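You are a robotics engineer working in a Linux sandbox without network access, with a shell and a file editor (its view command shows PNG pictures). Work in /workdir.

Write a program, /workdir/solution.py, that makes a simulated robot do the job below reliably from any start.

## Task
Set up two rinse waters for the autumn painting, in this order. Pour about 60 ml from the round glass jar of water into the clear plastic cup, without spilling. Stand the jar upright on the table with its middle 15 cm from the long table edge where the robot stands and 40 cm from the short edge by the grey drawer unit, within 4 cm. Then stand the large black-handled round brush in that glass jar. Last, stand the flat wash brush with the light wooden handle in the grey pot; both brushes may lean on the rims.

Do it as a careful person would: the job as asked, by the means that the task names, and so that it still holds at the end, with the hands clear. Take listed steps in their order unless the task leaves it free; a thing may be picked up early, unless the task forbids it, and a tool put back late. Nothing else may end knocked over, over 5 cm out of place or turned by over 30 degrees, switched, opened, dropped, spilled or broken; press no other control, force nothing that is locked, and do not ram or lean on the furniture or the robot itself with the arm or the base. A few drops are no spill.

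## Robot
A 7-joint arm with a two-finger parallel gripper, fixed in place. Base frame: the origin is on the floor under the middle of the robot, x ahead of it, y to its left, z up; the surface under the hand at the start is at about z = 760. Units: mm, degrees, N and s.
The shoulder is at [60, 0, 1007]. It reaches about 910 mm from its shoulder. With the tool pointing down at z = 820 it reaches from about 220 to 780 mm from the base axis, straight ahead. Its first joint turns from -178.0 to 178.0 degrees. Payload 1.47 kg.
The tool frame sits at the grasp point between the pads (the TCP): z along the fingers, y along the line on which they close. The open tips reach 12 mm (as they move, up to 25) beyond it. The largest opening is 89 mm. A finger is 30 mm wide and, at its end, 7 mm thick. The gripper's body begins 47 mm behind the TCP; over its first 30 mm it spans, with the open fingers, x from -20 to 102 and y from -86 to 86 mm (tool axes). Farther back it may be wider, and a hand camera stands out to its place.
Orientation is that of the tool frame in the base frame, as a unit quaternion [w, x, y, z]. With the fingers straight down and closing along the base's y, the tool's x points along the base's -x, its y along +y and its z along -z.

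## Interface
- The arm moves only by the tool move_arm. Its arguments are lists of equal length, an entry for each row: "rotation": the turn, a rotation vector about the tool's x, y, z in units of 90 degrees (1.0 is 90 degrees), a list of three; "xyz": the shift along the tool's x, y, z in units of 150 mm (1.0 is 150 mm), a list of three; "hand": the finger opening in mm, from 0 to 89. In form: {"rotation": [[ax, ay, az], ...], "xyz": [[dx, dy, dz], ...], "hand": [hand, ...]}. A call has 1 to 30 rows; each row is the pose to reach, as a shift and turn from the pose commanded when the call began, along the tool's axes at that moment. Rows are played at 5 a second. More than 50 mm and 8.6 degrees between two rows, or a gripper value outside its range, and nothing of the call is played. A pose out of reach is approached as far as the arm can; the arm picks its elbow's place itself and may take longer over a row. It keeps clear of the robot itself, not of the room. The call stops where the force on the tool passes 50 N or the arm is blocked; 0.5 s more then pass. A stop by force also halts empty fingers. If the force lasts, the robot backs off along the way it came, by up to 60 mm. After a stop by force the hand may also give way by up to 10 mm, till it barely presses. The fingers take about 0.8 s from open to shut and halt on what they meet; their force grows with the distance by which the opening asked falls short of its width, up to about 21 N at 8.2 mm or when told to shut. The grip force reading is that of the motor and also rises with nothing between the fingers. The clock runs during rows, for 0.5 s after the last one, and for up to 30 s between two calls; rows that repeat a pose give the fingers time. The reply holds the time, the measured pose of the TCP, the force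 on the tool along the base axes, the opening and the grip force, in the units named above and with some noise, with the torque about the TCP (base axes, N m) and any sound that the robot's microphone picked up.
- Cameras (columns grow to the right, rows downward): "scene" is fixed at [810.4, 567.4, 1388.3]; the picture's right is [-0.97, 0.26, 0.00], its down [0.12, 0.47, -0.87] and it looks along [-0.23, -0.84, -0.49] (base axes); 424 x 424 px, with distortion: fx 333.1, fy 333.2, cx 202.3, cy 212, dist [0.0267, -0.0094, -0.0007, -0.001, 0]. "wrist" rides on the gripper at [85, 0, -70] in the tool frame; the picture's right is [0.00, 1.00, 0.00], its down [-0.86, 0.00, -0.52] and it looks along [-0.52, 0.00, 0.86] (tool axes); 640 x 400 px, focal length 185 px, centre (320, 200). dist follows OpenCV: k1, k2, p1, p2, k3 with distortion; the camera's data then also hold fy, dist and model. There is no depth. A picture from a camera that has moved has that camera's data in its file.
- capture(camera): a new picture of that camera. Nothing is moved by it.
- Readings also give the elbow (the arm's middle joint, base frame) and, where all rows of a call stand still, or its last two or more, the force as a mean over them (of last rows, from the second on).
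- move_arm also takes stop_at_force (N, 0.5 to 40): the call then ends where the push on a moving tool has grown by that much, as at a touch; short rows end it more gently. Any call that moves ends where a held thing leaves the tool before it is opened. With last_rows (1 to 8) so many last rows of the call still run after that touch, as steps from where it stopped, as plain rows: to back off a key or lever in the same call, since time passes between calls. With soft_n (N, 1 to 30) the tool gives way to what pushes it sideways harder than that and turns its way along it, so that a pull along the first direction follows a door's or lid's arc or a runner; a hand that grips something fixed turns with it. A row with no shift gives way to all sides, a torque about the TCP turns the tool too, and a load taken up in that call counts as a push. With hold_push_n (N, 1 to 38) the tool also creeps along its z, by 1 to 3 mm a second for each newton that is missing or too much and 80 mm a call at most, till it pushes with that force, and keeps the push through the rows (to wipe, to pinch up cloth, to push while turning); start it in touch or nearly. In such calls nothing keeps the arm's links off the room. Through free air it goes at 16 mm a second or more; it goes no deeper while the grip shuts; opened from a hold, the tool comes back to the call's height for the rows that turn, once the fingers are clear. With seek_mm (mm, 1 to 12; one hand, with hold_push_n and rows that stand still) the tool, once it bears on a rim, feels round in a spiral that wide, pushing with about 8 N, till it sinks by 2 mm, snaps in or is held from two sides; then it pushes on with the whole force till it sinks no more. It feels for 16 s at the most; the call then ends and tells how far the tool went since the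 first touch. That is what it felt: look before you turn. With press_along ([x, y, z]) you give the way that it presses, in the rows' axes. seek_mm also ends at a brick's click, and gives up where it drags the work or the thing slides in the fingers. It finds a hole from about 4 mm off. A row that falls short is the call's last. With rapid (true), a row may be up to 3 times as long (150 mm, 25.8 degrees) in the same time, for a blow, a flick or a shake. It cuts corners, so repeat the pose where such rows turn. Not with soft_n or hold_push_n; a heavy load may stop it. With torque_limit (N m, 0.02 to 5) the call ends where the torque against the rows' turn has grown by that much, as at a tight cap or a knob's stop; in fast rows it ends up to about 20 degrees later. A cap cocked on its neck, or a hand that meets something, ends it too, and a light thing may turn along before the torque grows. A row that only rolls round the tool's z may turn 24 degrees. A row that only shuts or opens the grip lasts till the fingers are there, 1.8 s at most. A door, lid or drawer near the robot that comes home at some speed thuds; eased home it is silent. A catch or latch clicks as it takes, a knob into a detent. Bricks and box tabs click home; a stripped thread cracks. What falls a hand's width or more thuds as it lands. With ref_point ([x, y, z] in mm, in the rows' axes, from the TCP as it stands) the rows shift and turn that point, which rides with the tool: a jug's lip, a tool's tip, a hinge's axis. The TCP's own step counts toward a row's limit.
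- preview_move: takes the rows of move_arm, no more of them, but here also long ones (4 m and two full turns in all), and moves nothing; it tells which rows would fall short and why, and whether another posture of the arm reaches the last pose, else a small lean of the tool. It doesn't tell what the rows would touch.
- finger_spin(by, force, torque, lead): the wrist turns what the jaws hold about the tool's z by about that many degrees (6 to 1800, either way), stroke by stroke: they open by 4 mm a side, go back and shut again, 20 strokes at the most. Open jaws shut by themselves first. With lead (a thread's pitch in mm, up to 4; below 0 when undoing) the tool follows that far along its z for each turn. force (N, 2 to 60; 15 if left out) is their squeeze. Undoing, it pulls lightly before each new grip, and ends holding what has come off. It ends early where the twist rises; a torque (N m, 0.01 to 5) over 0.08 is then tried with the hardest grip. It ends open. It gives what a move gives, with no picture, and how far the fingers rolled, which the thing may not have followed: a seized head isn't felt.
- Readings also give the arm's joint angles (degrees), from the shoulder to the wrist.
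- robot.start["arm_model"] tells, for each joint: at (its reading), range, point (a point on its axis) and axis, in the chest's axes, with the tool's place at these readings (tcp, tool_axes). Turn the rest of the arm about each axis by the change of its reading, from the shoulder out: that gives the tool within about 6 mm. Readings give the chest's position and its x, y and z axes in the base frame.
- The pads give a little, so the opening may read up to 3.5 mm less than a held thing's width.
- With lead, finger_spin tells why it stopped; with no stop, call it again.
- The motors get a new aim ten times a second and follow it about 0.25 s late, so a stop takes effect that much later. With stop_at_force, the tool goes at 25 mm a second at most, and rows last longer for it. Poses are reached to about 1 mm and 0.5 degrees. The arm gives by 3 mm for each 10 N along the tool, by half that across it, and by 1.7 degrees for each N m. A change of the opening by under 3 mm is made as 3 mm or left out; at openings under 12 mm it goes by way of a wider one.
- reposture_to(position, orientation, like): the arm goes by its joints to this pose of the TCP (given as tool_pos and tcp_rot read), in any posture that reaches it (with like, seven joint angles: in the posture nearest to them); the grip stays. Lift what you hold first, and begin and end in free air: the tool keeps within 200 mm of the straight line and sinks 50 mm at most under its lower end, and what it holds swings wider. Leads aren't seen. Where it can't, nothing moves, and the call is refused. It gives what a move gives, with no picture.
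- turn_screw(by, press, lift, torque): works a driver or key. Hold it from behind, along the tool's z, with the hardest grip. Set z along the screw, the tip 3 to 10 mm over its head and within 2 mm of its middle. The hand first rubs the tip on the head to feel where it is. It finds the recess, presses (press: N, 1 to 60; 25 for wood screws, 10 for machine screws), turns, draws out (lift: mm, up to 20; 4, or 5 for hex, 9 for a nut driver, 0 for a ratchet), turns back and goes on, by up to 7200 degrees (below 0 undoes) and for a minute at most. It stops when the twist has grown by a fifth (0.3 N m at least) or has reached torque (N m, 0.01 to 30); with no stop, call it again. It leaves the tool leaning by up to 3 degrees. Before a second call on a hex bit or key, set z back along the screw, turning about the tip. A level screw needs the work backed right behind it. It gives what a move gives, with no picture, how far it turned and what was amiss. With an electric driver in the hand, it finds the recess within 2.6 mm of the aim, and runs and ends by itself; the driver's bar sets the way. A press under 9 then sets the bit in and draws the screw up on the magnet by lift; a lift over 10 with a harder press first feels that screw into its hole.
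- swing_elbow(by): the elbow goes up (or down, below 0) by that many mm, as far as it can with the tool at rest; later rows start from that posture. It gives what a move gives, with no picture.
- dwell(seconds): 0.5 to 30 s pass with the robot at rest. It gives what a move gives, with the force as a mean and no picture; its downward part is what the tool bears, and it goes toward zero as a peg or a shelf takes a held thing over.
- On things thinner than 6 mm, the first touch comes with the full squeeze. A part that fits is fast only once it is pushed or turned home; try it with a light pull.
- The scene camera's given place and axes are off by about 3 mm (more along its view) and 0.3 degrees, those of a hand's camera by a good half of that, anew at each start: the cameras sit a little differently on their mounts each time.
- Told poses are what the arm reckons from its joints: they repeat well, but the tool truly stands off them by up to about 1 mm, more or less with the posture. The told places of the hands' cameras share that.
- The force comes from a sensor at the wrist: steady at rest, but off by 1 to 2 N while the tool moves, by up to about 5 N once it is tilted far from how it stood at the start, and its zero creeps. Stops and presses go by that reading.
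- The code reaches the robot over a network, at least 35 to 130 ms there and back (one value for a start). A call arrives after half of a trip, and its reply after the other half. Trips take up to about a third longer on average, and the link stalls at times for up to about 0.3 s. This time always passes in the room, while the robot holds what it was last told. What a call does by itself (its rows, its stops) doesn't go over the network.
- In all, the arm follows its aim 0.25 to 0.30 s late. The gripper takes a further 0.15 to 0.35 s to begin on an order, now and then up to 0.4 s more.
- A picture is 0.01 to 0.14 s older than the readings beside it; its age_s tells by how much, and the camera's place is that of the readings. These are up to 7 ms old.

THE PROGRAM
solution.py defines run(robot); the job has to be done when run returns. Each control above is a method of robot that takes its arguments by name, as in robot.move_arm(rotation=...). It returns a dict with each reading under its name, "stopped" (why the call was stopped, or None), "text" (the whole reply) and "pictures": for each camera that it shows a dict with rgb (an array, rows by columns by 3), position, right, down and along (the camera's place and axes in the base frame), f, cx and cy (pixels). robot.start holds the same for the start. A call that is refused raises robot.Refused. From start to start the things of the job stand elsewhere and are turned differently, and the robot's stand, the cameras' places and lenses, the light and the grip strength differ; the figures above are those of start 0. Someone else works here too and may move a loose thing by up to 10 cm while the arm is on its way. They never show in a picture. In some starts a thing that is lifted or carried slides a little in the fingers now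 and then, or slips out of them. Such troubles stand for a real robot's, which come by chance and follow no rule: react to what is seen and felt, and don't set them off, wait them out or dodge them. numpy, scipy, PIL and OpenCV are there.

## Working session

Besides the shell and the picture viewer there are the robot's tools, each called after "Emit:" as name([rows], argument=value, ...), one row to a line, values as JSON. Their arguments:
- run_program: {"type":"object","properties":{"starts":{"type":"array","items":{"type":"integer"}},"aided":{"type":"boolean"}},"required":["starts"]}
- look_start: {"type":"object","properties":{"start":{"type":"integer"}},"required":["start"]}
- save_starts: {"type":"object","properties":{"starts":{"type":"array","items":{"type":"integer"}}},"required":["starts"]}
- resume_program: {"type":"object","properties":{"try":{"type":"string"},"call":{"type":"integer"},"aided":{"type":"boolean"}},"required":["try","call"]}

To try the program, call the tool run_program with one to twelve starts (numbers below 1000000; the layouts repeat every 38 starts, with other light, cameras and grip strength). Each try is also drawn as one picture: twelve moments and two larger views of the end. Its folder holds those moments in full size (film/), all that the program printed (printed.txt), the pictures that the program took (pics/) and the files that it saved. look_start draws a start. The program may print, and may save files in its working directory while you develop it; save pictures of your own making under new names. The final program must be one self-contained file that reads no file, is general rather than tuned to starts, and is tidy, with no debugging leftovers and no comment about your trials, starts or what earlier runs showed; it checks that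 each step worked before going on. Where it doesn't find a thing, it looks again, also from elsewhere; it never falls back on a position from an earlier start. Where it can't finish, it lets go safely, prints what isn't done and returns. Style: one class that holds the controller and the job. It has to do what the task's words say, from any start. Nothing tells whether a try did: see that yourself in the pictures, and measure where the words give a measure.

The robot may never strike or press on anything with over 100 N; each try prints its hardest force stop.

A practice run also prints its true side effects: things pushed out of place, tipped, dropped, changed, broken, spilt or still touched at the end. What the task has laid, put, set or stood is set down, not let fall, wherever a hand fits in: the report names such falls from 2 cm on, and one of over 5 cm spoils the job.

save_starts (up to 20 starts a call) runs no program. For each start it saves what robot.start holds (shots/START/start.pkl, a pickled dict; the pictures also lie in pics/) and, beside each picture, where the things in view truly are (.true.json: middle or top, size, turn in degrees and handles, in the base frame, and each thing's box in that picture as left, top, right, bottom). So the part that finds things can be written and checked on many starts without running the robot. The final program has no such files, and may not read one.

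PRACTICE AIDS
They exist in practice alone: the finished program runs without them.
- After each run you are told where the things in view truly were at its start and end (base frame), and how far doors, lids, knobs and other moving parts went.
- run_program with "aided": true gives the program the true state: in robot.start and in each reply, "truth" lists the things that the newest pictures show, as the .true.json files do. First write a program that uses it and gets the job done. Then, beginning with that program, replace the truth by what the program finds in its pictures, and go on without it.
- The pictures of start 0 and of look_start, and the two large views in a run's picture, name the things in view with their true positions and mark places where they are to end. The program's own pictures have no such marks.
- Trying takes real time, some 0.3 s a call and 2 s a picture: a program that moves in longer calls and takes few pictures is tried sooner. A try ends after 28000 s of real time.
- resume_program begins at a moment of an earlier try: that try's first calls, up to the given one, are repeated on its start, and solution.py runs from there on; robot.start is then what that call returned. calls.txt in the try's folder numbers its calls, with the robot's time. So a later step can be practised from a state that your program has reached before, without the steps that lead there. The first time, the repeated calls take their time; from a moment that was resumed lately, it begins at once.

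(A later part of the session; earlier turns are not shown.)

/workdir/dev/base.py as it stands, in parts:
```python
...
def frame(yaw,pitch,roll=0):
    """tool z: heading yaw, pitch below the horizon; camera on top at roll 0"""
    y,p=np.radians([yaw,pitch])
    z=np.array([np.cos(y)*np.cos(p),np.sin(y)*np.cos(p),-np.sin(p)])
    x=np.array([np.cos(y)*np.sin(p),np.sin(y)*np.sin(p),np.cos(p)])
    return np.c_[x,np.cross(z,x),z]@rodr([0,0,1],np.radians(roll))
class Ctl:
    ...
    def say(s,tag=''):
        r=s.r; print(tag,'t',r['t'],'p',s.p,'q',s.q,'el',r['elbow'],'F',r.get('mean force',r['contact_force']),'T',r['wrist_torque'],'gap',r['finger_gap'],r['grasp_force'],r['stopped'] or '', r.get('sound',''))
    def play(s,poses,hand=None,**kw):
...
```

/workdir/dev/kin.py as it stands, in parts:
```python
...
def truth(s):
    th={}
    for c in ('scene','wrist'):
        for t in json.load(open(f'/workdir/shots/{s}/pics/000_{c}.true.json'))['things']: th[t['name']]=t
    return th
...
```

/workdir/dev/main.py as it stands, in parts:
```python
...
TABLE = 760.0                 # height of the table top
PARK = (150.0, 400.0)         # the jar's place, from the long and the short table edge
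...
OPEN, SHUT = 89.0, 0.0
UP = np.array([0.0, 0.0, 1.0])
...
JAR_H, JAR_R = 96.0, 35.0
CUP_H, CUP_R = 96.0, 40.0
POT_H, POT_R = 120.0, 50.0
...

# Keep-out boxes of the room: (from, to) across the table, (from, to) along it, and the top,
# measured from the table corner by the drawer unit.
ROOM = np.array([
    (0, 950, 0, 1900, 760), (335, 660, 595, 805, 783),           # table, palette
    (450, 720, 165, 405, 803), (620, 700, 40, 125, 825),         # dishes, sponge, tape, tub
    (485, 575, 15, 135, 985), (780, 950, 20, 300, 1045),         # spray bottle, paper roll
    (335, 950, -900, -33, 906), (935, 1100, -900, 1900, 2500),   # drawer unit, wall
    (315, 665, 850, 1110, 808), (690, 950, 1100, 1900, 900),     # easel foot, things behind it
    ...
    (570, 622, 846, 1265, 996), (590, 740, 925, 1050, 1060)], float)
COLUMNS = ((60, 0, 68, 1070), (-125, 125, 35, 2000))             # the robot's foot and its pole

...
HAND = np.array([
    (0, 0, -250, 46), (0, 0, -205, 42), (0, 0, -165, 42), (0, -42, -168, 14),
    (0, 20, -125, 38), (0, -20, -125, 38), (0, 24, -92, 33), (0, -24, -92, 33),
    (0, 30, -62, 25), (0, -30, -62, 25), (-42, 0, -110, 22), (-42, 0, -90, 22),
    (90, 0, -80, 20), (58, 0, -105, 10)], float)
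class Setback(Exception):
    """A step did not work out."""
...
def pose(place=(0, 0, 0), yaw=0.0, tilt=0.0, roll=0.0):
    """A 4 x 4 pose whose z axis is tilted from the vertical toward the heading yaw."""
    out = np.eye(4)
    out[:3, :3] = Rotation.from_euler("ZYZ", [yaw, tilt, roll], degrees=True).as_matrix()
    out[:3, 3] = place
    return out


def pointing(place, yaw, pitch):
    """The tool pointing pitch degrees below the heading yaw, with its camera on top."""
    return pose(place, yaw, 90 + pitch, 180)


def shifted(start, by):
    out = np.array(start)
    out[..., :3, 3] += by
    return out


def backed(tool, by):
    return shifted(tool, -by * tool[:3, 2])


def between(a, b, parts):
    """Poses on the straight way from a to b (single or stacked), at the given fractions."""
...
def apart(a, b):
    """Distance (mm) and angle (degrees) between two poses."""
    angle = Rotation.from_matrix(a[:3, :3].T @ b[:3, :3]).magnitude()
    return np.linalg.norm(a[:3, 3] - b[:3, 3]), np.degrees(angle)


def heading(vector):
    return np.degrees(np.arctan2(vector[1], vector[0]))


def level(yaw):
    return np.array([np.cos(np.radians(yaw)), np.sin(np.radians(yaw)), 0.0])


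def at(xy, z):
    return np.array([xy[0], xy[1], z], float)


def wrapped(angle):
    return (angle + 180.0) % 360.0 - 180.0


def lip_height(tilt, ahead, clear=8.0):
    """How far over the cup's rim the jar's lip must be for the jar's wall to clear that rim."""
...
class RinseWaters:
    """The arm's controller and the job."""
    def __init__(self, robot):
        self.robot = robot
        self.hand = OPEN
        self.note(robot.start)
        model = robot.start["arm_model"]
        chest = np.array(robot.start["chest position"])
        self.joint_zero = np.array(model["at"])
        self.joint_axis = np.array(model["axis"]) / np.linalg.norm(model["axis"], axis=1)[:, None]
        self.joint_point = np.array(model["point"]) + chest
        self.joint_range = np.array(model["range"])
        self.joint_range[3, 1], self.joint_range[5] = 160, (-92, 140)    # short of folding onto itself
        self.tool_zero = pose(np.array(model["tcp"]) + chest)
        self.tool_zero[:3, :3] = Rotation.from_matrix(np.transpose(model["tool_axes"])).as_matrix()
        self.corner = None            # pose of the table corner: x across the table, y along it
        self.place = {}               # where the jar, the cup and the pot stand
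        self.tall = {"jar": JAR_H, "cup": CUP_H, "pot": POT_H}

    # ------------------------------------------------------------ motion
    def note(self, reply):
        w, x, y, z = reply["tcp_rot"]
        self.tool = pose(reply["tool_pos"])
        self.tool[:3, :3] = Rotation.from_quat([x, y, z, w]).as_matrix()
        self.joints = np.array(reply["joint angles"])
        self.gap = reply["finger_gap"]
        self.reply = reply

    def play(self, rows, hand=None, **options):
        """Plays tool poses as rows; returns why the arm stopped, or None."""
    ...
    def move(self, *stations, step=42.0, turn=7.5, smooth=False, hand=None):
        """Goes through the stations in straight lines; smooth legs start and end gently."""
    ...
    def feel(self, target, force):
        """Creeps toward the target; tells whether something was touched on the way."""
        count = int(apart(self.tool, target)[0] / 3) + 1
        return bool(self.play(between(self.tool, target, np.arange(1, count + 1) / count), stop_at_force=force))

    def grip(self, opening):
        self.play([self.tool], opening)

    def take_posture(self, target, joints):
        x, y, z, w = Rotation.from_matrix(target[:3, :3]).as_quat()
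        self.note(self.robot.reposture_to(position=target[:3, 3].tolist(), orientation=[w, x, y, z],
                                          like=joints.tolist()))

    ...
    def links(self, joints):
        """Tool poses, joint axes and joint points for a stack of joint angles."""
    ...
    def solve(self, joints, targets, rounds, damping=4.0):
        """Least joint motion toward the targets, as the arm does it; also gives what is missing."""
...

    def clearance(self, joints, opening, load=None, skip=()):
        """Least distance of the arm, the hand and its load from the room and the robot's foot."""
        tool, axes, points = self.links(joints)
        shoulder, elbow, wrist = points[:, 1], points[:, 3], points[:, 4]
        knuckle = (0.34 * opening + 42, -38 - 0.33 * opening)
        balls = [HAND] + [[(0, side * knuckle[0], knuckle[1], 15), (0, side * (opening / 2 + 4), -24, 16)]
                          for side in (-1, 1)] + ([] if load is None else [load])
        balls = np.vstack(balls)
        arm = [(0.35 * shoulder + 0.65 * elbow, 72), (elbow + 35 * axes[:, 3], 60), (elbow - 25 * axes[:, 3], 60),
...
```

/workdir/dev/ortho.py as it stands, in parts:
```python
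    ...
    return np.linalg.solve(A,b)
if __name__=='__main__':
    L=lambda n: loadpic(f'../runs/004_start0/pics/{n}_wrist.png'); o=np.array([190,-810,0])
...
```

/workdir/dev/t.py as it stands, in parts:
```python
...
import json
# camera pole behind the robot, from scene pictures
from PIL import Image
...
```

```bash
cd /workdir/dev && python3 - <<'EOF'
s=open('main.py').read()
s=s.replace("(-125, 125, 35, 2000))             #","(-121, 159, 35, 2000))             #")
a=s.index("    def clearance(self"); 
s=s[:a]+'''    def clearance(self, joints, opening, load=(), skip=()):
        """Least distance of the arm, the hand and its load from the room and the robot's foot."""
        tool, axes, points = self.links(joints)
        shoulder, elbow, wrist = points[:, 1], points[:, 3], points[:, 4]
        fingers = [ball for side in (-1, 1) for ball in (
            (0, side * (0.34 * opening + 42), -38 - 0.33 * opening, 15), (0, side * (opening / 2 + 4), -24, 16))]
        balls = np.array([*HAND, *fingers, *load])
        arm = [(0.35 * shoulder + 0.65 * elbow, 72), (elbow + 35 * axes[:, 3], 60), (elbow - 25 * axes[:, 3], 60),
               (wrist - 290 * axes[:, 4] + 15 * axes[:, 3], 58), (wrist - 235 * axes[:, 4], 48),
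               (wrist - 190 * axes[:, 4], 46), (wrist - 150 * axes[:, 4], 44),
               (wrist - 100 * axes[:, 4] - 40 * axes[:, 5], 38), (wrist - 50 * axes[:, 4] - 58 * axes[:, 5], 36),
               (wrist - 52 * axes[:, 5], 42), (wrist + 5 * axes[:, 5], 44),
               ((wrist + tool[:, :3, 3] - 205 * tool[:, :3, 2]) / 2, 42)]
        centres = np.concatenate([np.stack([centre for centre, _ in arm], 1),
                                  balls[:, :3] @ tool[:, :3, :3].transpose(0, 2, 1) + tool[:, None, :3, 3]], 1)
        radii = np.r_[[radius for _, radius in arm], balls[:, 3]]
        x, y, z = np.moveaxis(centres, -1, 0)
        free = np.full(x.shape, 1e3)
        if self.corner is not None:
            u, v, _ = np.moveaxis((centres - self.corner[:3, 3]) @ self.corner[:3, :3], -1, 0)
            for u0, u1, v0, v1, top in ROOM:
                free = np.minimum(free, np.sqrt((u - np.clip(u, u0, u1)) ** 2 + (v - np.clip(v, v0, v1)) ** 2
                                                + np.maximum(z - top, 0) ** 2))
        posts = [(*xy, *self.bulk[name]) for name, xy in self.place.items() if name not in skip]
        for i, (px, py, radius, top) in enumerate([*COLUMNS, *posts]):
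            away = np.hypot(np.maximum(np.hypot(x - px, y - py) - radius, 0), np.maximum(z - top, 0))
            first = 3 if i == 0 else 0
            free[:, first:] = np.minimum(free, away)[:, first:]
        for part in (0.0, 0.35):
            upper_arm = (shoulder + part * (elbow - shoulder))[:, None]
            free[:, 8:] = np.minimum(free, np.linalg.norm(centres - upper_arm, axis=2) - 90)[:, 8:]
        return (free - radii).min(1)

    def judge(self, routes, joints, opening, load=(), skip=()):
        """Follows each route from its joint angles: the costs (over 100: unfit) and the last angles."""
        routes = np.concatenate([self.links(joints)[0][:, None], routes], 1)
        room, slack = np.full((2, len(routes)), 1e3)
        fault, travel = np.zeros((2, len(routes)))
        for leg in range(routes.shape[1] - 1):
            a, b = routes[:, leg], routes[:, leg + 1]
            size = np.linalg.norm((b - a)[:, :3] * [250, 250, 250, 1], axis=(1, 2)).max()
            count = int(np.clip(size / 55, 2, 14))
            for targets in np.moveaxis(between(a, b, np.arange(1, count + 1) / count), 1, 0):
                before = joints
                joints, missing = self.solve(joints, targets, 4)
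                jump = np.abs(joints - before).max(1)
                travel += jump
                fault = np.maximum(fault, np.maximum(missing - 1.0, (jump - 40) / 5))
                slack = np.minimum(slack, np.minimum(joints - self.joint_range[:, 0],
                                                     self.joint_range[:, 1] - joints).min(1))
                room = np.minimum(room, self.clearance(joints, opening, load, skip))
        cost = (30 * np.exp(-np.maximum(room, 0) / 14) + 20 * np.exp(-np.maximum(slack, 0) / 10) + travel / 60
                + 100 * ((fault > 0) | (room < 0) | (slack < 3)) + fault - np.minimum(room, 0))
        self.report = np.c_[room, slack, fault, travel]
        return cost, joints

    def cheapest(self, routes, joints, opening, load=(), skip=(), extra=0.0):
        """The cost and the index of the best of the routes from these joint angles."""
        cost, _ = self.judge(np.array(routes), np.tile(joints, (len(routes), 1)), opening, load, skip)
        best = int(np.argmin(cost + extra))
        self.last = self.report[best]
        return (cost + extra)[best] + 1000 * (cost[best] > 100), best

    def postures(self, targets, count=8):
        """Various postures that reach the targets: the targets' indices and the joint angles."""
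        index = np.repeat(np.arange(len(targets)), count)
        wrist = targets[index, :3, 3] - 250 * targets[index, :3, 2] - self.joint_point[1]
        joints = self.random.uniform([-45, -10, -60, 60, -160, -50, -150], [45, 50, 60, 120, 160, 100, 150],
                                     (len(index), 7))
        joints[:, 0] += heading(wrist.T)
        joints, _ = self.solve(joints, targets[index], 25, 40.0)
        joints, missing = self.solve(joints, targets[index], 10)
        joints = wrapped(joints)
        good = (missing < 1) & np.all((joints > self.joint_range[:, 0]) & (joints < self.joint_range[:, 1]), 1)
        return index[good], joints[good]

    def prepare(self, routes, extra, opening, sequel, skip=()):
        """Picks a route and a posture that also suit the sequel, and takes the route's first pose."""
        routes = np.array(routes)
        index, first = self.postures(routes[:, 0])
        cost, last = self.judge(routes[index], first, opening, skip=skip)
        report = self.report
        cost += np.asarray(extra)[index] + 1000 * (cost > 100) + np.abs(first - self.joints).max(1) / 60
        found = []
        for k in np.argsort(cost)[:16]:
            if cost[k] > 1000 or (len(found) >= 3 and min(found)[0] < cost[k] + 15):
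                break
            found.append((cost[k] + sequel(index[k], last[k]), k))
        for total, k in sorted(found):
            if total < 1000:
                self.planned('prepare', total, report[k], first[k], last[k])
                try:
                    self.take_posture(routes[index[k], 0], first[k])
                    return index[k]
                except self.robot.Refused:
                    continue
        raise Setback("no clear way was found")

    def follow(self, plan):
        """The chosen option of a plan, unless none of its options is fit."""
        cost, option = plan
        self.planned('follow', cost, self.last)
        if cost > 1000:
            raise Setback("no clear way was found")
        return option

    def planned(self, *a):
        pass

    # ------------------------------------------------------------ looking

    def on_table(self, u, v):
        return (self.corner @ [u, v, 0, 1])[:2]

    def view(self, xy, distance, steep=80.0, yaw=0.0):
        """Brings the hand camera to look at a spot on the table, from near the given direction."""
        options = [(yaw + turn, steep - flatter, distance + farther, abs(turn) / 6 + flatter / 2 + farther / 6)
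                   for turn in (0, -25, 25, -50, 50, -80, 80) for flatter in (0, 12) for farther in (0, 70)]
        routes = []
        for turn, slope, away, _ in options:
            target = pointing((0, 0, 0), turn, slope - 13)
            eye = at(xy, TABLE + 40) - away * pointing((0, 0, 0), turn, slope)[:3, 2]
            routes.append([shifted(target, eye - target[:3, :3] @ CAMERA)])
        extra = [option[3] for option in options]
        cost, best = self.cheapest(routes, self.joints, self.hand, extra=extra)
        if cost < 35:
            self.planned('view', cost, self.last, options[best])
            self.move(*routes[best])
        else:
            self.rise()
            self.prepare(routes, extra, self.hand, lambda *_: 0.0)
        return self.look()

    def look(self):
        return self.robot.capture(camera="wrist")["pictures"]["wrist"]

    def rise(self):
        """Takes the empty hand up into free air."""
        if self.tool[2, 3] < AIR - 10:
            inward = -level(heading(self.tool[:3, 3] - self.joint_point[1]))
            routes = [[shifted(self.tool, (AIR - self.tool[2, 3]) * UP + by * inward)] for by in (0, 60, 150, -80)]
            self.move(*routes[self.cheapest(routes, self.joints, self.hand)[1]])

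    def survey(self):
        self.prepare([[pointing((400, -150, 1150), yaw, 65)] for yaw in (-20, -10)], [0, 0], OPEN, lambda *_: 0.0)
        self.find_corner([self.look()])
        pictures = [self.view(self.on_table(170, 200), 380), self.view(self.on_table(150, 620), 380)]
        self.find_corner(pictures)
        for name in ("pot", "cup"):
            self.place[name] = self.find(name, pictures)

    # ------------------------------------------------------------ the jar

    def jar_grasps(self, xy):
        """Ways to take the jar by its upper wall from the side: their costs and routes."""
        toward = heading(at(xy, 0) - self.joint_point[1])
        costs, routes = [], []
        for pitch in (28, 20, 12):
            for turn in (0, -8, 8, -16, 16, -24, 24):
                for short in (-4, 0, 3, 6, 9, 12):
                    grasp = pointing(at(xy, TABLE + 81) - short * level(toward + turn), toward + turn, pitch)
                    from_shoulder = grasp[:3, 3] - 247 * grasp[:3, 2] - self.joint_point[1]
                    along = from_shoulder @ grasp[:3, 2]
                    if np.hypot(along, np.sqrt(from_shoulder @ from_shoulder - along ** 2) - 76) < 647:
                        break
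                else:
                    continue
                bite = 14 * np.cos(np.radians(pitch)) - 15 * np.sin(np.radians(pitch)) - short
                hover = shifted(backed(grasp, 120), 15 * UP)
                for aside in (0, 60):
                    side = -aside * self.corner[:3, 1]
                    costs.append(1.5 * max(8 - bite, 0) + (28 - pitch) / 4 + abs(turn) / 8 + aside / 30)
                    routes.append([shifted(backed(hover, 80), 110 * UP + 2 * side), shifted(hover, side),
                                   shifted(backed(grasp, 58), 4 * UP), grasp])
        if not routes:
            raise Setback("the jar is out of reach")
        return costs, routes

    def jar_load(self, held):
        return [(*(held @ [0, 0, -depth, 1])[:3], radius) for depth, radius in ((18, 42), (52, 45))]

    def pouring(self, held, yaw, tilt):
        """The tool's pose with the jar tilted and its lip over the cup."""
        jar = pose(yaw=yaw, tilt=tilt)
        lip = at(self.place["cup"], TABLE + CUP_H + lip_height(tilt, LIP_AHEAD)) + LIP_AHEAD * level(yaw)
        return shifted(jar, lip - JAR_R * jar[:3, 0]) @ np.linalg.inv(held)

    def plan_pour(self, joints, held):
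        """From which side to pour, and by which way to get there with the jar upright."""
        tool = self.links(joints[None])[0][0]
        inward = -level(heading(tool[:3, 3] - self.joint_point[1]))
        options, routes = [], []
        for yaw in range(-135, 136, 15):
            over = shifted(self.pouring(held, yaw, 0), 12 * UP)
            for aside, back in ((0, 30), (110, 50), (0, -60)):
                high = shifted(tool, (over[2, 3] - tool[2, 3]) * UP + back * inward - aside * self.corner[:3, 1])
                options.append((yaw, [high, over]))
                routes.append([high, over] + [self.pouring(held, yaw, tilt) for tilt in (30, 58, 88)])
        routes = np.array(routes)
        carry, last = self.judge(routes[:, :2], np.tile(joints, (len(routes), 1)), 80, self.jar_load(held), ["jar", "cup"])
        r1 = self.report
        tip, _ = self.judge(routes[:, 2:], last, 80, skip=["jar"])
        cost = carry + tip + 1000 * (np.maximum(carry, tip) > 100)
        self.last = np.r_[r1[np.argmin(cost)], self.report[np.argmin(cost)], options[np.argmin(cost)][0]]
        return cost.min(), options[np.argmin(cost)]

    def take_jar(self):
        """Finds the jar, grips it and lifts it a little; gives the pose of its rim in the tool frame."""
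        xy = self.find("jar", [self.view(self.on_table(660, 560), 420, 62)])
        self.place["jar"] = xy
        costs, routes = self.jar_grasps(xy)

        def lifted(k, joints):
            grasp = routes[k][-1]
            cost, last = self.judge(shifted(grasp, 35 * UP)[None, None], joints[None], 80, skip=["jar"])
            return self.plan_pour(last[0], self.held_jar(grasp, xy))[0]

        route = np.array(routes[self.prepare(routes, costs, OPEN, lifted, ["jar"])])
        for k in range(len(route)):
            self.move(route[k], step=(42, 42, 25, 16)[k])
            seen = self.find("jar", [self.look()], xy)
            if np.linalg.norm(seen - xy) > 15:
                self.place["jar"] = seen
                self.move(*route[k::-1])
                raise Setback("the jar is not where it was")
            route, xy = shifted(route, at(seen - xy, 0)), seen
        self.grip(SHUT)
        if not 70 < self.gap < 87:
            raise Setback("the jar is not in the fingers")
        held = self.held_jar(self.tool, xy)
        self.move(shifted(self.tool, 35 * UP), step=16, smooth=True)
        return held

    @staticmethod
    def held_jar(tool, xy):
        return np.linalg.inv(tool) @ pose(at(xy, TABLE + JAR_H), heading(tool[:3, 2]))

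    def tilt(self, held, yaw, start, end, rate):
        count = int(np.ceil(abs(end - start) * 5 / rate))
        return [self.pouring(held, yaw, tilt) for tilt in np.linspace(start, end, count + 1)[1:]]

    def pour(self, held):
        self.look()
        yaw, way = self.follow(self.plan_pour(self.joints, held))
        self.move(*way, step=34, turn=6, smooth=True)
        self.look()
        self.play(self.tilt(held, yaw, 0, 45, 20))
        self.place["cup"] = self.find("cup", [self.look()], self.place["cup"])
        self.play(self.tilt(held, yaw, 45, 50, 20))
        self.note(self.robot.dwell(seconds=1.5))
        self.look()
        end = 77
        self.play(self.tilt(held, yaw, 50, end, 10) + [self.pouring(held, yaw, end)] * 6 + self.tilt(held, yaw, end, 45, 35))
        self.look()
        self.play(self.tilt(held, yaw, 45, 50, 20))
        self.note(self.robot.dwell(seconds=1.5))
        self.look()
        self.play(self.tilt(held, yaw, 50, 0, 25))
        self.move(shifted(self.tool, 12 * UP))

    def park_jar(self, held):
        self.look()
        goal = self.on_table(*PARK)
        routes = []
        for yaw in range(-150, 151, 15):
            down = pose(at(goal, TABLE + JAR_H), yaw) @ np.linalg.inv(held)
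            away = shifted(backed(down, 70), 25 * UP)
            routes.append([shifted(down, (self.tool[2, 3] - down[2, 3]) * UP), down, away, shifted(away, 110 * UP)])
        cost, best = self.cheapest(routes, self.joints, OPEN, skip=["jar"])
        over, down, away, clear = self.follow((cost, routes[best]))
        self.move(over, shifted(down, 8 * UP), step=34, turn=6, smooth=True)
        if not self.feel(shifted(down, -8 * UP), 2.0):
            raise Setback("the jar did not meet the table")
        self.grip(OPEN)
        self.place["jar"] = goal
        self.move(away, step=20)
        self.move(clear)
        self.place["jar"] = self.find("jar", [self.look()], goal)

    # ------------------------------------------------------------ the brushes

    def brush_grasps(self, name, tip, butt):
        """Ways to pick up a lying brush: costs, routes, and the brush's pose in the tool frame.

        A brush's frame sits at the end that goes down into the vessel, with z along the brush."""
        costs, routes, holds = [], [], []
        ends = (tip, butt) if BRUSHES[name]["bristles down"] else (butt, tip)
        for penalty, (low, high) in ((0, ends), (40, ends[::-1])):
            brush = pose(at(low, TABLE + 6), heading(high - low), 90)
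            for lean in (10, 0):
                for cant in (0, -14, 14):
                    sin, cos = np.sin(np.radians(lean)), np.cos(np.radians(lean))
                    hold = pose((0, 0, GRIP_ALONG), cant, 90 + lean)
                    hold = backed(hold, (25 * cos + 15 * sin - 4.5) / cos + abs(cant) / 5)
                    grasp = brush @ hold
                    costs.append(penalty + (10 - lean) / 3 + abs(cant))
                    routes.append([shifted(grasp, 240 * UP), shifted(grasp, 125 * UP), backed(grasp, 30), grasp])
                    holds.append(np.linalg.inv(hold))
        return costs, routes, holds

    def plan_stand(self, joints, held, vessel):
        """Toward which side to lean the brush in the vessel, and the way there."""
        tool = self.links(joints[None])[0][0]
        floor, foot, lean = SEATS[vessel]
        middle = at(self.place[vessel], TABLE + floor)
        rim = self.bulk[vessel][1]
        routes = []
        for yaw in range(-180, 180, 15):
            def brush(out, up, tilt):
                return pose(middle - out * level(yaw) + up * UP, yaw, tilt) @ np.linalg.inv(held)
            seated = brush(foot, 0, lean)
            axis = level(yaw) * np.sin(np.radians(lean)) + UP * np.cos(np.radians(lean))
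            over = brush(-4, rim + 22 - middle[2], lean - 10)
            routes.append([shifted(tool, (rim + 70 - tool[2, 3]) * UP), shifted(over, 25 * UP), over,
                           brush(foot / 2, 40, lean - 8), shifted(seated, 9 * axis), seated,
                           shifted(backed(seated, 45), 15 * UP)])
        routes = np.array(routes)
        load = [(*(held @ [0, 0, along, 1])[:3], 7) for along in (0, 45, 90, 220)]
        _, high = self.judge(routes[:1, :1], joints[None], 12)
        carry, last = self.judge(routes[:, 1:2], np.tile(high, (len(routes), 1)), 12, load)
        r1 = self.report
        stand, _ = self.judge(routes[:, 2:], last, 30)
        cost = carry + stand + 1000 * (np.maximum(carry, stand) > 100)
        self.last = np.r_[r1[np.argmin(cost)], self.report[np.argmin(cost)], np.argmin(cost) * 15 - 180]
        return cost.min(), routes[np.argmin(cost)]

    def take_brush(self, name):
        """Finds the brush and grips it; gives its pose in the tool frame."""
        vessel = BRUSHES[name]["vessel"]
        ends = self.find_brush(name, [self.view(self.on_table(*BRUSHES[name]["area"]), 330)])
        costs, routes, holds = self.brush_grasps(name, *ends)
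        self.rise()
        best = self.prepare(routes, costs, OPEN, lambda k, joints: self.plan_stand(joints, holds[k], vessel)[0])
        for k in (1, 2):
            self.move(routes[best][k], hand=OPEN if k == 1 else BRUSHES[name]["opening"])
            seen = self.find_brush(name, [self.look()], ends)
            if np.linalg.norm(seen - ends, axis=1).max() > 15:
                self.move(routes[best][1])
                raise Setback("the brush is not where it was")
            ends = seen
            routes = self.brush_grasps(name, *ends)[1]
        grasp = routes[best][3]
        self.move(backed(grasp, 8), step=15)
        touched = self.feel(backed(grasp, -6), 3.0)
        self.planned('touch', touched, (np.linalg.inv(grasp) @ self.tool)[:3, 3])
        self.move(backed(self.tool, 1.5))
        self.grip(SHUT)
        if self.gap < 2.5:
            raise Setback("the brush is not in the fingers")
        return np.linalg.inv(self.tool) @ grasp @ holds[best]

    def stand_brush(self, name):
        vessel = BRUSHES[name]["vessel"]
        held = self.take_brush(name)
        self.look()
        route = self.follow(self.plan_stand(self.joints, held, vessel))
        self.move(route[0], step=30)
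        self.look()
        self.move(route[1])
        self.find(vessel, [self.look()], self.place[vessel])
        self.robot.capture(camera="scene")
        self.move(*route[2:5], step=20, turn=4)
        self.look()
        touched = self.feel(between(route[4], route[5], [1.8])[0], 1.2)
        self.planned('seat', touched, (np.linalg.inv(route[5] @ held) @ self.tool @ held)[:3, 3])
        self.look()
        self.grip(32)
        self.move(route[6], step=15)
        self.look()
        self.rise()

    # ------------------------------------------------------------ the job

    def attempt(self, step, *arguments):
        for _ in range(4):
            try:
                return step(*arguments)
            except Setback as setback:
                print("setback:", setback)
                self.grip(OPEN)
                self.rise()
        raise Setback("gave up")

    def run(self):
        self.survey()
        held = self.attempt(self.take_jar)
        self.pour(held)
        self.park_jar(held)
        for name in BRUSHES:
            self.attempt(self.stand_brush, name)


def run(robot):
    RinseWaters(robot).run()
'''
s=s.replace('''        self.tall = {"jar": JAR_H, "cup": CUP_H, "pot": POT_H}
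''','''        self.bulk = {"jar": (40, TABLE + JAR_H), "cup": (CUP_R, TABLE + CUP_H), "pot": (POT_R, TABLE + POT_H)}
        self.random = np.random.default_rng(0)
''')
s=s.replace('''        self.joint_range[3, 1], self.joint_range[5] = 160, (-92, 140)    # short of folding onto itself
''','''        self.joint_range[3], self.joint_range[5] = (-15, 165), (-92, 140)    # short of folding onto itself
''')
s=s.replace('''# Keep-out boxes''','''LIP_AHEAD = -6.0              # the lip's place past the cup's middle: the stream carries forward
AIR = 1060.0                  # from this height on the hand is clear of what stands on the table
CAMERA = np.array([85.0, 0.0, -70.0])
GRIP_ALONG = 162.0            # a brush is held this far from the end that goes down
BRUSHES = {
    "round brush": {"vessel": "jar", "bristles down": True, "length": 235.0, "opening": 22.0, "area": (300, 700)},
    "flat brush": {"vessel": "pot", "bristles down": False, "length": 210.0, "opening": 34.0, "area": (330, 170)}}
# How a brush leans in a vessel: the floor's height, the foot's distance from the middle, the lean.
SEATS = {"jar": (9.0, 18.0, 25.0), "pot": (13.0, 34.0, 33.0)}

# Keep-out boxes''')
open('main.py','w').write(s)
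EOF
cat > aided.py <<'EOF'
import numpy as np, pickle, os, sys, time
import main
from main import *
np.set_printoptions(precision=1,suppress=True,linewidth=170)
NAMES={'jar':'glass water jar','cup':'clear plastic cup','pot':'grey brush pot','round brush':'large round brush','flat brush':'flat wash brush'}
class Spy:
    def __init__(s,robot):
        s._r=robot; s.start=robot.start; s.Refused=robot.Refused; s.truth={}; s.log=[]; s.eat(robot.start); s.owner=None; s.n=0
    def eat(s,r):
        for t in r.get('truth') or []: s.truth[t['name']]=t
    def __getattr__(s,name):
        def f(**kw):
            r=getattr(s._r,name)(**kw); s.eat(r); s.n+=1
            o=s.owner
            if name=='capture':
                fr=sys._getframe(1); tag=[]
                while fr and len(tag)<5:
                    tag.append(fr.f_code.co_name); fr=fr.f_back
                pic=r['pictures'].get(kw['camera'])
                if pic: s.log.append(dict(n=s.n,cam=kw['camera'],tag=tag,pic=pic,tool=o.tool.copy(),gap=o.gap,hand=o.hand,reply={k:v for k,v in o.reply.items() if k not in('pictures','truth')},truth={k:dict(s.truth[v]) for k,v in NAMES.items() if v in s.truth},fresh=[t['name'] for t in r.get('truth') or []],table=s.truth.get('painting table front')))
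            elif r.get('stopped') and 'as much as was asked' not in r['stopped']: print('  !! call',s.n,r['stopped'])
            if r.get('sound'): print('  sound',s.n,r['sound'])
            return r
        return f
class Aided(RinseWaters):
    verbose=True
    def planned(s,*a):
        if s.verbose: print('  [%d t=%.0f]'%(s.robot.n,s.reply['t']),*[round(x,1) if isinstance(x,float) else x for x in a])
    def find_corner(s,pics):
        T=s.robot.truth['painting table front']['top']; s.corner=pose((T[0]-135,T[1]-885,0))
    def find(s,name,pics,near=None): return np.array(s.robot.truth[NAMES[name]]['centre'][:2])
    def find_brush(s,name,pics,near=None):
        t=s.robot.truth[NAMES[name]]; c=np.array(t['centre'][:2]); d=level(t['yaw'])[:2]*t['size'][0]/2
        return np.array([c+d,c-d])
def run(robot,cls=Aided):
    spy=Spy(robot); job=cls(spy); spy.owner=job
    try: job.run()
    finally:
        if spy.log:
            import cv2
            for e in spy.log: e['pic']=dict(e['pic'],rgb=cv2.imencode('.png',e['pic']['rgb'])[1])
            pickle.dump(spy.log,open('log.pkl','wb'))
    return job
EOF
cat > fake.py <<'EOF'
import sys,time,traceback
from aided import *
import kin
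class Fake:
    class Refused(Exception): pass
    def __init__(s,k,jitter=None):
        s.start=dict(kin.load(k)); s.tr=kin.truth(k)
        if jitter: jitter(s.tr)
        s.start['truth']=list(s.tr.values()); s.m=RinseWaters(s); s.q=np.array(s.start['joint angles']); s.gap=89; s.t=0; s.minroom=1e3
    def rep(s,stopped=None):
        T=s.m.links(s.q[None])[0][0]; x,y,z,w=Rotation.from_matrix(T[:3,:3]).as_quat()
        return {'t':s.t,'tool_pos':T[:3,3],'tcp_rot':[w,x,y,z],'joint angles':s.q,'finger_gap':s.gap,'stopped':stopped,'truth':list(s.tr.values()),'mean force':[0,0,0]}
    def move_arm(s,rotation,xyz,hand,stop_at_force=None):
        T0=s.m.links(s.q[None])[0][0]; prev=T0
        for r,p in zip(rotation,xyz):
            L=pose(np.array(p)*150); L[:3,:3]=Rotation.from_rotvec(np.array(r)*np.pi/2).as_matrix(); T=T0@L
            d,a=apart(prev,T); assert d<50 and a<8.6,(d,a)
            for U in between(prev,T,[.5,1]): s.q=s.m.solve(s.q[None],U[None],3)[0][0]
            prev=T; s.t+=.2
        s.t+=.5
        if hand[-1]==0 and s.gap==89: s.gap=80
        elif hand[-1]==0 and s.gap<50: s.gap=9
        elif hand[-1]>0:
            if s.gap==80: s.tr['glass water jar']=dict(s.tr['glass water jar'],centre=list(T[:3,3]))
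            s.gap=hand[-1]
        return s.rep('as much as was asked' if stop_at_force else None)
    def reposture_to(s,position,orientation,like): s.q=np.array(like); s.t+=4; return s.rep()
    def dwell(s,seconds): return s.rep()
    def capture(s,camera): return {'pictures':{camera:None}}
if __name__=='__main__':
    for k in map(int,sys.argv[1:]):
        t=time.time(); print('start',k); f=Fake(k)
        try: run(f)
        except Exception as e: print('FAILED',repr(e)); traceback.print_exc(limit=-2) if not isinstance(e,Setback) else None
        print('   cpu %.1f sim %.0f'%(time.time()-t,f.t))
EOF
export OMP_NUM_THREADS=1; python3 fake.py 21 0 30
```

```text
start 21
  [0 t=0] prepare 3.0 [103.   36.7   0.    0. ] [ 15.7 -45.8 -27.  128.3 -21.2  69.1   5.2] [ 15.7 -45.8 -27.  128.3 -21.2  69.1   5.2]
  [2 t=4] view 1.5 [106.1  36.6   0.   57.5] (0.0, 80.0, 380, 0.0)
  [4 t=7] view 8.1 [76.  19.5  0.  54.4] (25.0, 80.0, 380, 4.166666666666667)
  [6 t=9] view 4.6 [82.  18.7  0.  85.4] (0.0, 62, 420, 0.0)
  [8 t=11] prepare 13.9 [49.9 26.8  0.  67.7] [ 16.   -7.9 -50.2 138.2 -60.9 -21.5  41.3] [ -2.2  53.6 -30.6 101.4 -32.2 -43.4  41.4]
  [20 t=22] follow 8.4 [  74.5   27.4    0.   185.9   52.2   21.7    0.    49.2 -120. ]
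  [36 t=43] follow 3.4 [42.7 32.4  0.  74.3]
  [43 t=53] view 15.1 [60.2 43.3  0.  63.6] (-80.0, 80.0, 330, 13.333333333333334)
  [46 t=56] prepare 27.2 [13.4 33.1  0.  50.7] [ 75.4 -25.  -71.4 113.3 -14.6  73.2 -72.7] [ 111.4  -29.8 -118.6  131.9  -27.4   36.4  -70. ]
  [53 t=65] touch True [-0. -0.  6.]
  [56 t=66] follow 11.1 [  20.8   37.7    0.    73.7   39.8   38.9    0.    29.5 -165. ]
  [64 t=75] seat True [ 0.  -0.  -7.2]
  [69 t=78] view 1.4 [154.8  40.3   0.   64.1] (0.0, 80.0, 330, 0.0)
  [72 t=81] prepare 37.5 [14.2 68.9  0.  35.1] [-33.9  37.6 -16.5  60.4  12.7  66.3  46.2] [-33.9  49.1 -12.7  81.   17.4  34.4  41.4]
  [79 t=90] touch True [-0.  0.  6.]
  [82 t=91] follow 10.9 [27.  54.8  0.  49.1 25.  55.7  0.  28.8 30. ]
  [90 t=100] seat True [-0.   0.  -7.2]
   cpu 5.1 sim 103
start 0
  [0 t=0] prepare 2.7 [102.9  36.7   0.    0. ] [ 15.7 -45.8 -27.  128.3 -21.2  69.1   5.1] [ 15.7 -45.8 -27.  128.3 -21.2  69.1   5.1]
  [2 t=4] view 2.0 [106.7  37.1   0.   87.3] (0.0, 80.0, 380, 0.0)
  [4 t=7] view 6.4 [85.4 30.7  0.  72.6] (25.0, 80.0, 380, 4.166666666666667)
  [6 t=9] view 2.6 [93.2 30.1  0.  94.1] (0.0, 62, 420, 0.0)
setback: no clear way was found
  [9 t=12] view 0.1 [198.9  52.7   0.    0. ] (0.0, 62, 420, 0.0)
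setback: no clear way was found
  [12 t=14] view 0.1 [198.9  52.7   0.    0. ] (0.0, 62, 420, 0.0)
setback: no clear way was found
  [15 t=15] view 0.1 [198.9  52.7   0.    0. ] (0.0, 62, 420, 0.0)
setback: no clear way was found
FAILED Setback('gave up')
   cpu 1.9 sim 17
start 30
  [0 t=0] prepare 2.3 [103.   36.7   0.    0. ] [ 15.7 -45.8 -27.  128.3 -21.2  69.1   5.1] [ 15.7 -45.8 -27.  128.3 -21.2  69.1   5.1]
  [2 t=4] view 1.3 [105.3  35.5   0.   42.7] (0.0, 80.0, 380, 0.0)
  [4 t=6] view 9.7 [46.5  9.9  0.  67.6] (0.0, 80.0, 380, 0.0)
  [6 t=9] view 15.1 [ 50.    9.    0.  113.2] (25.0, 62, 420, 4.166666666666667)
  [8 t=11] prepare 41.5 [60.4 33.4  0.  83.9] [-43.9  24.6  41.6 109.5  -4.2  -9.  -14.5] [-10.9  84.6  23.5  35.2  -4.7   1.4 -21.9]
  [20 t=22] follow 14.6 [  74.5   13.1    0.   205.7   64.8   15.8    0.    70.6 -105. ]
  [36 t=44] follow 34.8 [ 1.6 10.4  0.  65.5]
  [43 t=53] view 7.7 [112.8  11.9   0.   93.9] (0.0, 80.0, 330, 0.0)
  [46 t=57] prepare 23.1 [13.4 31.8  0.  37.8] [ 11.7  -6.3  -6.3 114.7   9.6  69.5 -79.8] [ 11.9  14.1  -4.7 133.2  20.8  31.8 -92.3]
  [53 t=66] touch True [ 0. -0.  6.]
  [56 t=67] follow 8.1 [  32.9   30.2    0.    63.4   39.8   30.6    0.    32.2 -135. ]
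  [64 t=75] seat True [ 0.  -0.  -7.2]
  [69 t=78] view 1.7 [145.5  38.7   0.   78.2] (0.0, 80.0, 330, 0.0)
  [72 t=82] prepare 37.1 [14.2 63.7  0.  30.5] [  5.   30.6 -55.7  84.2  29.3  61.8  41.9] [ -1.9  46.  -40.1  98.7  47.2  33.6  29.2]
  [79 t=90] touch True [-0.  0.  6.]
  [82 t=92] follow 10.8 [26.7 57.   0.  35.2 25.  49.2  0.  32.5 30. ]
  [90 t=101] seat True [-0.   0.  -7.2]
   cpu 6.1 sim 104
```

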